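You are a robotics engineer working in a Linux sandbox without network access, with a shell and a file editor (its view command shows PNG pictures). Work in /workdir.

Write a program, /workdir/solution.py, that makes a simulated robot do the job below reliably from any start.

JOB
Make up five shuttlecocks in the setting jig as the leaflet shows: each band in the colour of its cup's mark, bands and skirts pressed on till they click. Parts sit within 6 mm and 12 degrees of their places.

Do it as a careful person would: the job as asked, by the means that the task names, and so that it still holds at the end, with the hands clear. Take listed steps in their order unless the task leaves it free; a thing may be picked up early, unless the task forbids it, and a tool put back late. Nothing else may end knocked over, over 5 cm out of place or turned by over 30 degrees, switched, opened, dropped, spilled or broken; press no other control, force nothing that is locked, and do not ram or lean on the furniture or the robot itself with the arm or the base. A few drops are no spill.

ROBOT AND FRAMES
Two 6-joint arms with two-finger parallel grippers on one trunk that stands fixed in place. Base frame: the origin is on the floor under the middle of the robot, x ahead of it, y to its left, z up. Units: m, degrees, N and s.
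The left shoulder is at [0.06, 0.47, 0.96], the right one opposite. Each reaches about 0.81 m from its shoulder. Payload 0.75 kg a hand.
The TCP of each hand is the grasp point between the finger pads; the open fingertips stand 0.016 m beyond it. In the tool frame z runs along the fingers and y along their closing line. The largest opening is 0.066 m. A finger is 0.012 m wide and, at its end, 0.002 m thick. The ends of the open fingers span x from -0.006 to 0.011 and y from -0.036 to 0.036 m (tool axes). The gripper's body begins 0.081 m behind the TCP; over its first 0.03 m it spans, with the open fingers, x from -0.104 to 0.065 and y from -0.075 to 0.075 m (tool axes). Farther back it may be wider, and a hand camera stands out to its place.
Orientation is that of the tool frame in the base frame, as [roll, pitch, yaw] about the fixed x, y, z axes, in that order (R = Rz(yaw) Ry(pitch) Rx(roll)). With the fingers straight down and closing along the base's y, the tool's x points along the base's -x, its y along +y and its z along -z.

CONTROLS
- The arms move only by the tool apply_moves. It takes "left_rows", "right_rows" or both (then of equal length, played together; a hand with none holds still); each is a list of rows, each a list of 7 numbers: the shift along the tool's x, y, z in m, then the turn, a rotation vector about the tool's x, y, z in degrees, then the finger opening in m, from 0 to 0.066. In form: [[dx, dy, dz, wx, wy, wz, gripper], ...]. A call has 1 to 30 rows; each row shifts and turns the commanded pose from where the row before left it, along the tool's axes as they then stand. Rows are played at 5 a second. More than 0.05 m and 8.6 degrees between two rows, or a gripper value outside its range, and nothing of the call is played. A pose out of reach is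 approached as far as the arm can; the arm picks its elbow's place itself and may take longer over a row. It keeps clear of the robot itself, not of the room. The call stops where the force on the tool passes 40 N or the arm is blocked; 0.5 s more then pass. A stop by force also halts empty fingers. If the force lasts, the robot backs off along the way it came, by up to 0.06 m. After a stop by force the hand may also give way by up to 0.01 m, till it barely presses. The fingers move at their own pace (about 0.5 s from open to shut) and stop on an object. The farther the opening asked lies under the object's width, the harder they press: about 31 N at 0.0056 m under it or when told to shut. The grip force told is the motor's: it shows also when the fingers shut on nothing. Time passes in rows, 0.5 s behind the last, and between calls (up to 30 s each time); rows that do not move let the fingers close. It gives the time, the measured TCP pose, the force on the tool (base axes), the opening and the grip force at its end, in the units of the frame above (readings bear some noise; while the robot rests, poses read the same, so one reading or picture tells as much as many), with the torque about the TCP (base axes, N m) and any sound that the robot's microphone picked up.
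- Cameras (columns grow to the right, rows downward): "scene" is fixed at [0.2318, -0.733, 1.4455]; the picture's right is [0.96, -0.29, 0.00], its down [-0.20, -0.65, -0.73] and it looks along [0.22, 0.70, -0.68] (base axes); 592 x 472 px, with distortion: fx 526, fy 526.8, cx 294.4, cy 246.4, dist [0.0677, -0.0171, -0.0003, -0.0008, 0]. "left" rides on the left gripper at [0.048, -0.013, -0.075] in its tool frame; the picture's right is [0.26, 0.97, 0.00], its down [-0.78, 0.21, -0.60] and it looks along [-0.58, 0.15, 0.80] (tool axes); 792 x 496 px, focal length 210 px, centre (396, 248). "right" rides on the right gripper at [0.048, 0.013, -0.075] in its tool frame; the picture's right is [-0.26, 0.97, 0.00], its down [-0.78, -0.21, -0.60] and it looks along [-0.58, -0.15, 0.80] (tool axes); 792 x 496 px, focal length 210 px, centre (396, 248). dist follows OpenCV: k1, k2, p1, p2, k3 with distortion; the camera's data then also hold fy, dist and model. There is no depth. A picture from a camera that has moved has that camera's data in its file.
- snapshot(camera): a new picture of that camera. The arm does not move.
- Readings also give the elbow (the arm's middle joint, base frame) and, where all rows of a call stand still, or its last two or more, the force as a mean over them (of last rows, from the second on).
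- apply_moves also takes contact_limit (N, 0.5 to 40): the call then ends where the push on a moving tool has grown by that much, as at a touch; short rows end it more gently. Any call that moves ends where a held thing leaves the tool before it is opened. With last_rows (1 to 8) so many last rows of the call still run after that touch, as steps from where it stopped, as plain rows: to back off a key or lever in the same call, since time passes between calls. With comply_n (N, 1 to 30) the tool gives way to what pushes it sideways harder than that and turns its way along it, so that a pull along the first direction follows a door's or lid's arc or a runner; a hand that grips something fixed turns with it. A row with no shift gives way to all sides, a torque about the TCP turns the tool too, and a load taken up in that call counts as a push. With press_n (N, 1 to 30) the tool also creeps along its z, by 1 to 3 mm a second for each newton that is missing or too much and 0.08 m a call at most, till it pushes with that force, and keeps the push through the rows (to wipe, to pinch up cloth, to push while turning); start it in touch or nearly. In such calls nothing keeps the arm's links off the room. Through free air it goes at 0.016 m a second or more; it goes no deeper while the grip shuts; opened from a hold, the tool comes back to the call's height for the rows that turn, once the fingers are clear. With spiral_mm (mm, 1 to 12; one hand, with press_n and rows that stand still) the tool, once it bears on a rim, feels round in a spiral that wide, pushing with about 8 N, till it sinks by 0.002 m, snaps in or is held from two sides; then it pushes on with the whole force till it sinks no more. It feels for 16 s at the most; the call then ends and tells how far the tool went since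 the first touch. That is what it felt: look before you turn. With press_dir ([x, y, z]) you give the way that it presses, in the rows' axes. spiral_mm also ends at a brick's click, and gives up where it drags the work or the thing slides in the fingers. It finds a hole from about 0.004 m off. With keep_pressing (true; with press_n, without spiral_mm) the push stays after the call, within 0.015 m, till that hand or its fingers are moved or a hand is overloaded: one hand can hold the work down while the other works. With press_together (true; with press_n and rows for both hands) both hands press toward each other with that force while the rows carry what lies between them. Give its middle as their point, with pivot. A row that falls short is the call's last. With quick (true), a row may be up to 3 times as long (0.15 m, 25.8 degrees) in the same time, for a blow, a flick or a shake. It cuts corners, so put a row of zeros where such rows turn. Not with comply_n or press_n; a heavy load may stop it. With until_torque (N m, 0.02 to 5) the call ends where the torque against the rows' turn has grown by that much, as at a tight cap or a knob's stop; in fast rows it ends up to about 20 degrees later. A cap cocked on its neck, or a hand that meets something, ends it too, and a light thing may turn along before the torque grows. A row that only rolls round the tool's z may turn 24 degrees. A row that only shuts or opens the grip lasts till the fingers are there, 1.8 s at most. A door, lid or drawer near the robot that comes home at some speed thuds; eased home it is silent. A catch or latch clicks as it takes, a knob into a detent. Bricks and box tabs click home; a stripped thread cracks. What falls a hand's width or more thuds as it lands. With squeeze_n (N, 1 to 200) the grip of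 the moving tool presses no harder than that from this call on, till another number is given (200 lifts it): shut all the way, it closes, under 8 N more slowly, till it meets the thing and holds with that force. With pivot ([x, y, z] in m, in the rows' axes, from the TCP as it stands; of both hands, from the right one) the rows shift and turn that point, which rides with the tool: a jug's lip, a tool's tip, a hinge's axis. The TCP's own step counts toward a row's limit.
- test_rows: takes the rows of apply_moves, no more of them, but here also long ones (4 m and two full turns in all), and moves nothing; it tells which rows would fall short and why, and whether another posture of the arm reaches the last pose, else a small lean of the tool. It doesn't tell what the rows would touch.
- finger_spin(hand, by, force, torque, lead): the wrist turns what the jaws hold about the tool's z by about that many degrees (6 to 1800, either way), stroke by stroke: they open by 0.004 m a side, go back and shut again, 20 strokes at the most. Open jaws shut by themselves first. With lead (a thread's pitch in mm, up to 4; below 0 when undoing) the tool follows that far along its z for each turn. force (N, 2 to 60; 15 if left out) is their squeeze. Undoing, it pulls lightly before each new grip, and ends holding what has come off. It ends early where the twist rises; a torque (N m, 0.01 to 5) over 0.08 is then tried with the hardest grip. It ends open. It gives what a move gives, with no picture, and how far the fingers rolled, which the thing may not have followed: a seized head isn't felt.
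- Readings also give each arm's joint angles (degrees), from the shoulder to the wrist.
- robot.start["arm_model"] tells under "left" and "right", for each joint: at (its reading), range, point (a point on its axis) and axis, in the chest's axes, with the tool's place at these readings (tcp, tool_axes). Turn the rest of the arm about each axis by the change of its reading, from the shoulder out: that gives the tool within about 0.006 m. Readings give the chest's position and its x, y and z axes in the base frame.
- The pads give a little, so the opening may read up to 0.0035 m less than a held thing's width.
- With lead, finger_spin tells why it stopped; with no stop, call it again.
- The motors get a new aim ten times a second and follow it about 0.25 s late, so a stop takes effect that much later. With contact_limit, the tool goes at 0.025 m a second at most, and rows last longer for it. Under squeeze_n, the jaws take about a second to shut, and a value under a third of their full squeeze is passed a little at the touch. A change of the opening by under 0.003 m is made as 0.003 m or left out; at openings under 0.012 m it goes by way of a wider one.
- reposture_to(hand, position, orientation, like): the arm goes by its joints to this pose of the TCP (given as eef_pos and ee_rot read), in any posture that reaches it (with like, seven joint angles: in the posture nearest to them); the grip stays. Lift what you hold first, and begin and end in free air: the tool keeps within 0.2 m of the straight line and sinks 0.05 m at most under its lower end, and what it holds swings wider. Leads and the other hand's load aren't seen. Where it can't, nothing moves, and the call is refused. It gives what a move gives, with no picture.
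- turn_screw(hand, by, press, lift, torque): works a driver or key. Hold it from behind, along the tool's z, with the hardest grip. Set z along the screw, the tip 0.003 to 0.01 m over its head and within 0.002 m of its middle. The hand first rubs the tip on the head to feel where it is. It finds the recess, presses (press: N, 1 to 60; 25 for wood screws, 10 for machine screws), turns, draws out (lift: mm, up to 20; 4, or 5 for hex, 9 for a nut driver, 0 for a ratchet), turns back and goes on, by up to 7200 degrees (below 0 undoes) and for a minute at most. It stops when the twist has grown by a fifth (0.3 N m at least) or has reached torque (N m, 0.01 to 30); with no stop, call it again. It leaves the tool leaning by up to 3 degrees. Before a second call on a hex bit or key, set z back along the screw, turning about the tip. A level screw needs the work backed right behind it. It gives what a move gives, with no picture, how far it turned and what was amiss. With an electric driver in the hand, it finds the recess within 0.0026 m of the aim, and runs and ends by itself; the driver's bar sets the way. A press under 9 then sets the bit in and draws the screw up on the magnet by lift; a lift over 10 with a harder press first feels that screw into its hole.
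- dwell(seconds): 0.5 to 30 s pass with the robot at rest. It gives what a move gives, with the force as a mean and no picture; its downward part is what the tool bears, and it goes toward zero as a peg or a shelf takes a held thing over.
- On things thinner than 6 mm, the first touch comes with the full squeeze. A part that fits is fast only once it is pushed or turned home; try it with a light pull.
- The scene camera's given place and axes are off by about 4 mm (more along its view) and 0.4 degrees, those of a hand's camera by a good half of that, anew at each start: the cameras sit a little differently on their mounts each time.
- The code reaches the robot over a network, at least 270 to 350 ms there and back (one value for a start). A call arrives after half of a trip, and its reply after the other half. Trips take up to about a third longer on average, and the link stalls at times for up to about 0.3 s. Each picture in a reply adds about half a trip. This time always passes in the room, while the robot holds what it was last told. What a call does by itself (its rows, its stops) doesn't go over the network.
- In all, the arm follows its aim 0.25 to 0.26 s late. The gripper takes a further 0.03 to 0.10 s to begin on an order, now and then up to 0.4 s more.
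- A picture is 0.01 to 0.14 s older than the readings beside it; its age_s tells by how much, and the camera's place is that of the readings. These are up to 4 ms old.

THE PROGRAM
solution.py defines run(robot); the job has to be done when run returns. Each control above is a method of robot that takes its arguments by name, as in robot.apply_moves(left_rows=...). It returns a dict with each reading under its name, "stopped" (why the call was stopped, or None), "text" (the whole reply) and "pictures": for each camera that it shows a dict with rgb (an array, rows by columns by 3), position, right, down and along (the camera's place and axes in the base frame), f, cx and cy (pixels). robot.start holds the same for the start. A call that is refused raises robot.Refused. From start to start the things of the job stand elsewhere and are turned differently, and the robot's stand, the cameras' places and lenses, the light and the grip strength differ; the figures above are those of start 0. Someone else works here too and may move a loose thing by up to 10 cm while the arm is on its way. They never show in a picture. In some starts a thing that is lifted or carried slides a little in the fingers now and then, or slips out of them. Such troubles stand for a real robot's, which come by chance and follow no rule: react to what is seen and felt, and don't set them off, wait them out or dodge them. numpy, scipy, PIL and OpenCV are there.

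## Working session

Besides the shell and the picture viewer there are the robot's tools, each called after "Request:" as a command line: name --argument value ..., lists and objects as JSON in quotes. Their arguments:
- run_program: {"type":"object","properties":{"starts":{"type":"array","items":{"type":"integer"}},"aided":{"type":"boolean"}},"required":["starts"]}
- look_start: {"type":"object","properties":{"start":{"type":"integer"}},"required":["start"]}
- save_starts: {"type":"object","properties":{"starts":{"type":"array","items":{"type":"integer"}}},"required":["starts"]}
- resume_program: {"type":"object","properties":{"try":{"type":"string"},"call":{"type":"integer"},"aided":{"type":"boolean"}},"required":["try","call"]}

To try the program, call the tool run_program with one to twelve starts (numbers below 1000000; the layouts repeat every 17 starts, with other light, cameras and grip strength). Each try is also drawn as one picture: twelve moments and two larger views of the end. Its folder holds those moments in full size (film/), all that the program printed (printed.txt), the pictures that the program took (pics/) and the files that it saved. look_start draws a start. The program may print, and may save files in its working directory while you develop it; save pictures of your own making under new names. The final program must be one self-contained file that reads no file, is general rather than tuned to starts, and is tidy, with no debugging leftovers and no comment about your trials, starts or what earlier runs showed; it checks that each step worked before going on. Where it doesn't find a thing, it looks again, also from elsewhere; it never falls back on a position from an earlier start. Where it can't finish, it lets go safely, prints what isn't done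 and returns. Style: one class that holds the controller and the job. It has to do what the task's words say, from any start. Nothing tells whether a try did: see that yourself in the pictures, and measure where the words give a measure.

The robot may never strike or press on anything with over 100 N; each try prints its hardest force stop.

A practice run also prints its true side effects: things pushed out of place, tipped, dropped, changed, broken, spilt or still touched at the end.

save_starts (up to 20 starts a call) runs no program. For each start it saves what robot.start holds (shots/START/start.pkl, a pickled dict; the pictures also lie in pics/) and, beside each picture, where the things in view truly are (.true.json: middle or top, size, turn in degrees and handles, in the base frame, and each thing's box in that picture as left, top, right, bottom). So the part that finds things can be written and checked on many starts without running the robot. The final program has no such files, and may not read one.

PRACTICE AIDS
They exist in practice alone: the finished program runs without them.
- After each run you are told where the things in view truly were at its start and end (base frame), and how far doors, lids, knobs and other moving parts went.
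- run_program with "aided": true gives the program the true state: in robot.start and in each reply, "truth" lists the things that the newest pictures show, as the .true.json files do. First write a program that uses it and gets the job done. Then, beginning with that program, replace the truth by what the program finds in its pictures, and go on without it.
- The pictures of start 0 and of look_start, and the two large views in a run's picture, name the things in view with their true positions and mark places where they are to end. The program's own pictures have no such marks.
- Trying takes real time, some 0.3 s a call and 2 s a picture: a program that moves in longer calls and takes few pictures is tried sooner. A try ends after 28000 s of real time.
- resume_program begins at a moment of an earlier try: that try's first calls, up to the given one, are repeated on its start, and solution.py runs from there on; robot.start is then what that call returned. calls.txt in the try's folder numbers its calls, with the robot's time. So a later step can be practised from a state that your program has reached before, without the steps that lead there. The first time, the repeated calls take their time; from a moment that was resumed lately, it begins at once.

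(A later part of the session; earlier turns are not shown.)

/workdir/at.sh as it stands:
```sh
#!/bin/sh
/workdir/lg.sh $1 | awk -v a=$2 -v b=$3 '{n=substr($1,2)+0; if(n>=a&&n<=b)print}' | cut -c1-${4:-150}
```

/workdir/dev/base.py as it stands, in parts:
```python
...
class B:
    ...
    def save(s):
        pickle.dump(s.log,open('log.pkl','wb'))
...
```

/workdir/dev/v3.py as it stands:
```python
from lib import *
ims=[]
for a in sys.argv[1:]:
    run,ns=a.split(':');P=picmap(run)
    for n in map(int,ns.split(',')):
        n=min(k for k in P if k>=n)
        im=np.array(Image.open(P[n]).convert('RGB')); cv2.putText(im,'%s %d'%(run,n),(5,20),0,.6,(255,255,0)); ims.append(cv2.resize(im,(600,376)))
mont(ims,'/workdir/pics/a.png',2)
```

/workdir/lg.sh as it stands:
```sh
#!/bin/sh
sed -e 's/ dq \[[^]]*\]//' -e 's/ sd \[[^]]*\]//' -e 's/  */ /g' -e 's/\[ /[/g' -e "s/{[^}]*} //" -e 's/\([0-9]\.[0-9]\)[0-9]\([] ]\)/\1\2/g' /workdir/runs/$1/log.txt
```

```bash
cd /workdir; cmp solution.py old/solution_042.py && echo same; ls runs | tail -2; cat runs/043_start312/printed.txt | cut -c1-300; for r in 039_start254:448 039_start256:514 039_start262:568 041_start289:145; do n=${r#*:}; echo == $r; ./at.sh ${r%:*} $((n-26)) $n 120 | grep -v "look\|refine"; done
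```

```text
same
042_start314
043_start312
['clock: 1188.3', 'right_eef_pos: [0.436, -0.3136, 0.8681]', 'right_ee_rot: [-172.7, -13.9, -156.4]', 'right_wrist_force: [-0.7, -0.8, -3.7]', 'right_moment: [0.19, -0.07, -0.06]', 'right_width: 0.0661', 'right_grasp_force: 0.1', 'right_joint angles: [25.9, 27.1, 0.0, 90.6, -6.9, 76.6, 3.8]', 'right
['clock: 1190.2', 'right_eef_pos: [0.4354, -0.3147, 0.8698]', 'right_ee_rot: [-172.6, -14.4, -156.5]', 'right_wrist_force: [-0.8, 0.2, -4.2]', 'right_mean force: [-0.08, -0.33, -4.15]', 'right_moment: [0.17, -0.09, -0.02]', 'right_width: 0.035', 'right_grasp_force: 0.1', 'right_joint angles: [25.8, 
== 039_start254:448
[422] go l at [131.1 103.8 70.6] err [0.5 0.1 0.1] top 88 w 22.5
[424] go l at [130.9 104.1 58.5] err [0.2 0.3 0.1] top 71 w 22.5
[425] push 0 z 55.4 err [-0.7 0.5 -0.6] F [-1. -0. 3.] w 22.5
[426] push 0 z 54.5 err [-0.4 -0.6 0.1] F [-15. -0. 2.] w 22.5
[427] push 0 z 55.4 err [0.9 -0.9 1.2] F [7. -1. 0.] w 22.5
[428] push 0 z 55.7 err [0.9 0. 1.3] F [4. -0. -2.] w 22.5
[429] push 0 z 55.7 err [0.9 0. 1.3] F [5. 0. -2.] w 22.5
[430] push 0 z 54.5 err [-0.4 -0.3 0.1] F [19. -1. -4.] w 22.5
[431] push 0 z 53.5 err [-1.3 0.1 0.4] F [-3. -0. 4.] w 22.5
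[432] push 0 z 51.5 err [-1.9 -0.4 -0.6] F [-13. -1. 2.] w 22.5
[433] push 0 z 50.2 err [-1.7 -0.3 0.1] F [-10. -0. 3.] w 22.5
[434] push 0 z 48.9 err [-0.7 -0.4 0.1] F [-14. -0. 3.] w 22.5
[435] push 0 z 49.0 err [0.9 -0.4 1.5] F [-15. -0. 4.] w 22.5
[436] push 1 z 48.8 err [1.1 -0.5 1.2] F [12. 0. 3.] w 22.5
[437] push 3 z 48.5 err [0.4 -0.5 1.1] F [-8. -1. 8.] w 22.5
[438] push 6 z 48.5 err [0.8 -0.4 1.4] F [3. -0. 10.] w 22.5
[439] push 9 z 47.8 err [0.3 -0.3 0.7] F [11. -1. 15.] w 22.5
[440] push 9 z 47.8 err [0.2 -0.4 1.4] F [-2. -0. 14.] w 22.5
[441] push 12 z 47.5 err [0.1 -0.3 1.1] F [0. -0. 18.] w 22.5
[442] push 15 z 47.4 err [-0.1 -0.3 1.3] F [-10. -0. 20.] w 22.5
[443] TEXT None ['heard: snap']
[443] push 18 z 46.6 err [0.5 -0.4 0.6] F [-6. 1. 23.] w 22.7
[445] push 0 z 47.8 err [-0.4 1.6 1.2] F [6. 1. -4.] w 22.5
[445] PRESS TIPS 22 calls above -0.8 push 18 click True w 22.5
[446] grip l 35 w 34.6 0.2 at [131.4 105.1 47.8]
[447] go l at [131.2 105.1 73.7] err [-0.2 -0.1 -1. ] top 75 w 34.6
[448] HOME L15 ok 
[448] PICK right band red [0. -266. 16.]/0 grasp 21 q [33. 41. 100. 13. 22. -33.]
== 039_start256:514
[488] push 0 z 53.7 err [-1. -0.1 -1.1] F [-8. -0. 2.] w 22.7
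[489] push 0 z 52.6 err [-0.4 -0. -0.8] F [-8. -1. 4.] w 22.7
[490] push 0 z 52.6 err [1.3 0.1 1.4] F [0. 0. 3.] w 22.7
[491] push 1 z 52.6 err [1.3 0.1 1.4] F [1. -1. 4.] w 22.7
[492] push 3 z 49.7 err [-2. -0.6 -1.5] F [4. -0. -0.] w 22.7
[493] push 0 z 49.5 err [-0.2 0.5 -0.2] F [9. -0. -6.] w 22.7
[493] PRESS TIPS 7 calls above 5.5 push 3 click False w 22.7
[494] go r at [130.5 -62.3 57. ] err [-0.1 0.8 -1.1] top 58 w 22.7
[495] push 0 z 52.6 err [-1.3 0.3 -1.9] F [-8. -0. 2.] w 22.7
[496] push 0 z 55.5 err [2.4 0.2 2.1] F [1. 0. -1.] w 22.7
[497] push 0 z 54.5 err [0.1 0.1 0.4] F [16. -0. -4.] w 22.7
[498] push 0 z 52.1 err [-0.6 0.4 -0.9] F [-12. 0. 3.] w 22.7
[499] push 0 z 51.8 err [-0.1 0.3 1. ] F [-7. -0. 3.] w 22.7
[500] push 1 z 50.8 err [1.2 0.1 0.5] F [-1. -1. 3.] w 22.7
[501] push 1 z 50.1 err [0.5 -0.3 0.7] F [-2. -1. 2.] w 22.7
[502] push 1 z 48.9 err [0.5 -0.4 0.2] F [-9. 0. 4.] w 22.7
[503] push 1 z 49.0 err [0.8 -0.5 1.5] F [1. -1. 4.] w 22.7
[504] push 3 z 48.9 err [0.6 -0.6 1.3] F [4. 0. 6.] w 22.7
[505] push 6 z 48.8 err [0.6 -0.5 1.3] F [5. -1. 10.] w 22.7
[506] push 9 z 48.7 err [0.3 -0.4 1.3] F [7. -1. 13.] w 22.7
[507] push 12 z 48.1 err [0.1 -0.5 0.8] F [-4. -0. 18.] w 22.7
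[508] push 12 z 48.1 err [0.2 -0.6 1.4] F [-4. 1. 20.] w 22.7
[509] TEXT None ['heard: snap']
[509] push 15 z 47.6 err [0. -0.8 1. ] F [-8. 0. 21.] w 22.7
[511] push 0 z 47.5 err [-0.5 0.7 -0.1] F [11. -0. -7.] w 22.7
[511] PRESS TIPS 18 calls above 0.5 push 15 click True w 22.7
[512] grip r 35 w 34.9 0.1 at [131. -63.4 47.7]
[513] go r at [131.6 -62.7 76.2] err [0.9 0.1 1.5] top 75 w 34.9
[514] HOME R8 ok 
[514] PICK right band green [0. -170. 16.]/0 grasp 0 q [42. 38. 102. -2. 43. -4.]
== 039_start262:568
[542] push 0 z 54.0 err [0.2 0.2 0. ] F [14. 0. -1.] w 23.0
[543] push 0 z 53.2 err [-0.4 0.8 0.5] F [-6. -0. 3.] w 23.0
[544] push 0 z 51.1 err [-0.7 0.7 -0.7] F [-16. -0. 2.] w 23.0
[545] push 0 z 49.8 err [-0.7 0.8 0.1] F [-16. -0. 2.] w 23.0
[546] push 0 z 50.0 err [-0.3 0.4 1.6] F [-14. 1. 3.] w 23.3
[547] push 1 z 49.5 err [0.9 0.3 0.9] F [-4. 1. 5.] w 23.3
[548] push 3 z 49.2 err [1.1 0.2 1.1] F [15. 1. 2.] w 23.0
[549] push 0 z 50.6 err [-0.8 -0.5 1.4] F [8. 1. -4.] w 23.0
[549] PRESS TIPS 13 calls above 1.5 push 3 click False w 23.0
[550] go r at [128.5 -64.7 61.9] err [1.1 0.3 2.9] top 59 w 23.0
[551] push 0 z 55.8 err [-2. 1. -3.6] F [-12. 1. 3.] w 23.0
[552] push 0 z 55.0 err [0.2 0.4 -0. ] F [-18. -0. 2.] w 23.0
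[553] push 0 z 56.1 err [0.8 0.8 2.4] F [11. 0. -0.] w 23.0
[554] push 1 z 52.9 err [-0.2 0.8 -1.8] F [12. 0. -2.] w 23.0
[555] push 0 z 51.2 err [0.5 1.6 -0.3] F [-18. 0. 2.] w 23.0
[556] push 0 z 49.7 err [0.2 1. -0.1] F [14. 1. -1.] w 23.0
[557] push 0 z 49.5 err [-0. 0.4 1.2] F [-18. -0. 2.] w 23.0
[558] push 1 z 49.2 err [0.6 0.4 1.1] F [-10. -0. 5.] w 23.0
[559] push 3 z 49.2 err [0.8 0.5 1.4] F [4. 1. 6.] w 23.0
[560] push 6 z 48.8 err [0.5 0.1 1. ] F [10. 0. 6.] w 23.0
[561] push 9 z 48.8 err [0.3 0.5 1.3] F [-4. -1. 13.] w 23.3
[562] push 12 z 48.4 err [0.9 0.6 1. ] F [12. -0. 18.] w 23.3
[563] TEXT None ['heard: snap']
[563] push 15 z 47.4 err [0.5 0.8 0.4] F [15. 1. 19.] w 23.3
[565] push 0 z 48.6 err [-0.7 -0.2 1.3] F [21. 1. -6.] w 23.0
[565] PRESS TIPS 16 calls above -0.6 push 15 click True w 23.0
[566] grip r 35 w 35.0 0.1 at [128.1 -66.3 48.9]
[567] go r at [128. -65.9 76.5] err [0.1 0.4 0.7] top 76 w 35.0
[568] HOME R33 ok 
[568] PICK right band green [0. -170. 16.]/0 grasp 21 q [42. 46. 87. 1. 25. 14.]
== 041_start289:145
[119] push 27 z 41.9 err [-0.3 0.6 1.3] F [5. 1. 34.] w 26.4
[121] push 0 z 42.2 err [0.2 -0.4 0.3] F [-12. 2. 7.] w 26.4
[121] PRESS 25 calls above -0.8 push 27 click False w 26.4
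[122] grip l 38 w 38.4 0.0 at [127. 192.6 42.3]
[123] go l at [128.3 192.5 64.6] err [1.2 0.4 2.3] top 62 w 38.4
[123] PUT ok 
[124] go l at [131.8 186.7 71.5] err [0.5 0. 1.4] top 70 w 23.3
[126] go l at [131.3 186.9 59.3] err [0. -0.2 1.2] top 72 w 23.3
[127] push 0 z 57.3 err [-0.1 -0.4 0.5] F [-7. 0. 3.] w 23.3
[128] push 0 z 54.6 err [-0.5 -0.6 -0.2] F [-6. -1. 3.] w 23.3
[129] push 0 z 54.1 err [0.4 0.9 0. ] F [-4. 0. 3.] w 23.3
[130] push 0 z 54.1 err [0.7 0.8 0.3] F [-5. 1. 2.] w 23.3
[131] push 0 z 52.8 err [-1.4 0.2 -1. ] F [5. 0. -3.] w 23.3
[132] push 0 z 52.6 err [-1. -0.8 -0.8] F [-4. -1. -1.] w 23.3
[133] push 0 z 53.8 err [0.3 -0.9 0.4] F [-8. -0. -1.] w 23.3
[134] push 0 z 51.8 err [-0.1 -0.4 -0.6] F [-5. -0. 3.] w 23.3
[135] push 0 z 49.8 err [-1. -0.1 -0.6] F [2. 1. 3.] w 23.3
[136] push 0 z 48.5 err [0.1 -0.2 0.1] F [-11. -0. 3.] w 23.3
[137] push 0 z 48.3 err [0.7 -0. 1.2] F [-3. -1. 5.] w 23.3
[138] push 1 z 48.3 err [0.7 -0.1 1.4] F [-6. -1. 7.] w 23.3
[139] push 3 z 48.3 err [0.6 -0. 1.4] F [8. 1. 4.] w 23.3
[140] push 6 z 48.0 err [0.5 0. 1.1] F [16. 1. 6.] w 23.3
[141] TEXT None ['heard: snap']
[141] push 9 z 46.8 err [-0.2 0.4 0.2] F [-5. -0. 14.] w 23.3
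[142] push 0 z 47.2 err [-0.4 -0. 0.4] F [10. 0. -5.] w 23.3
[142] PRESS TIPS 17 calls above -0.3 push 9 click True w 23.3
[143] grip l 35 w 35.3 0.0 at [130.9 187.7 47.3]
[144] go l at [131. 187.7 73.7] err [0.1 -0. -0.6] top 74 w 35.3
[145] HOME L9 ok 
[145] PICK left skirt [155. 308. 7.]/0 grasp 0 q [-19. 52. 64. 0. 64. 3.]
```

```bash
cd /workdir; python -c "
from PIL import Image
ims=[Image.open(f'runs/042_start{n}/film.png').crop((0,600,1280,1000)) for n in (309,313,314)]
o=Image.new('RGB',(1280,1200))
for i,m in enumerate(ims): o.paste(m,(0,400*i))
o.save('pics/ends_042.png')"; cmp solution.py runs/042_start307/solution.py && echo "solution.py is the file that was tried"
```

```text
solution.py is the file that was tried
```

View /workdir/pics/ends_042.png

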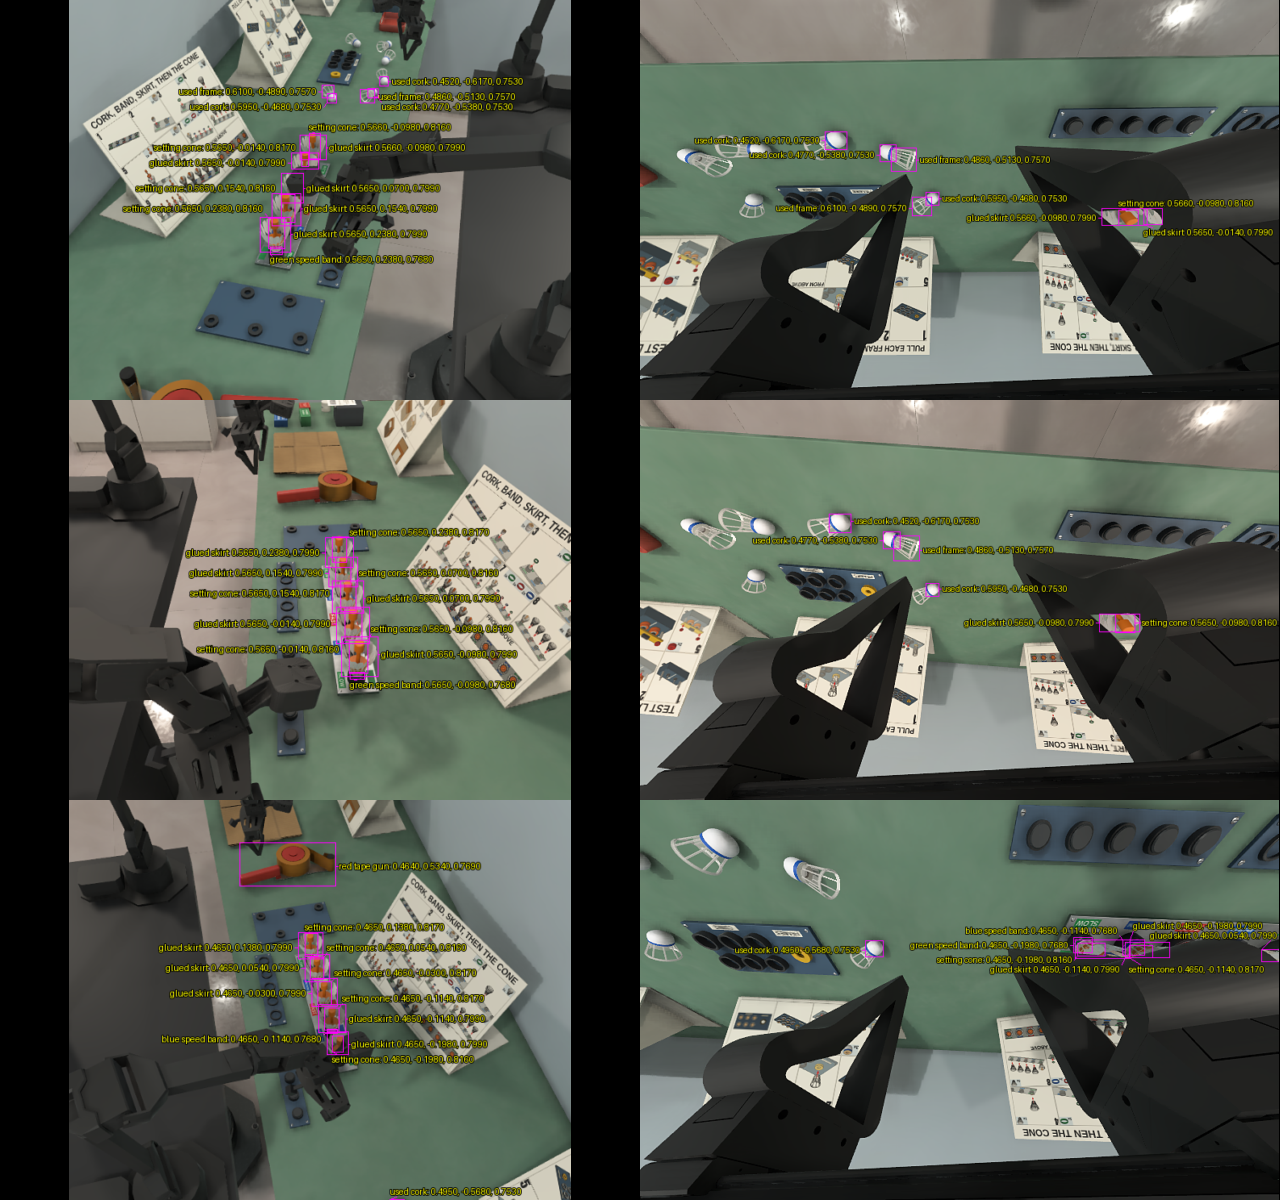

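```bash
cd /workdir/dev; export OMP_NUM_THREADS=1; ns=$(grep snapshot ../runs/042_start309/calls.txt | tail -3 | awk '{print $1}' | paste -sd,); python v3.py 042_start309:$ns && echo drawn $ns
```

```text
drawn 1098,1102,1104
```

View /workdir/pics/a.png

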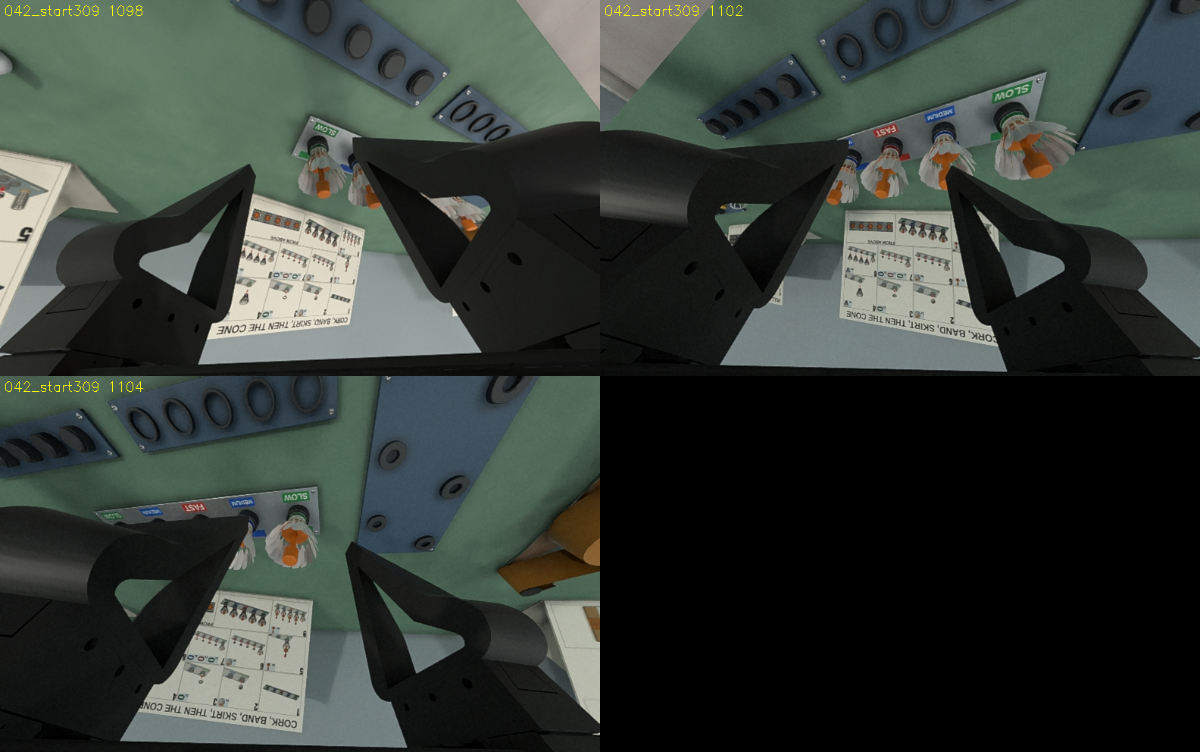

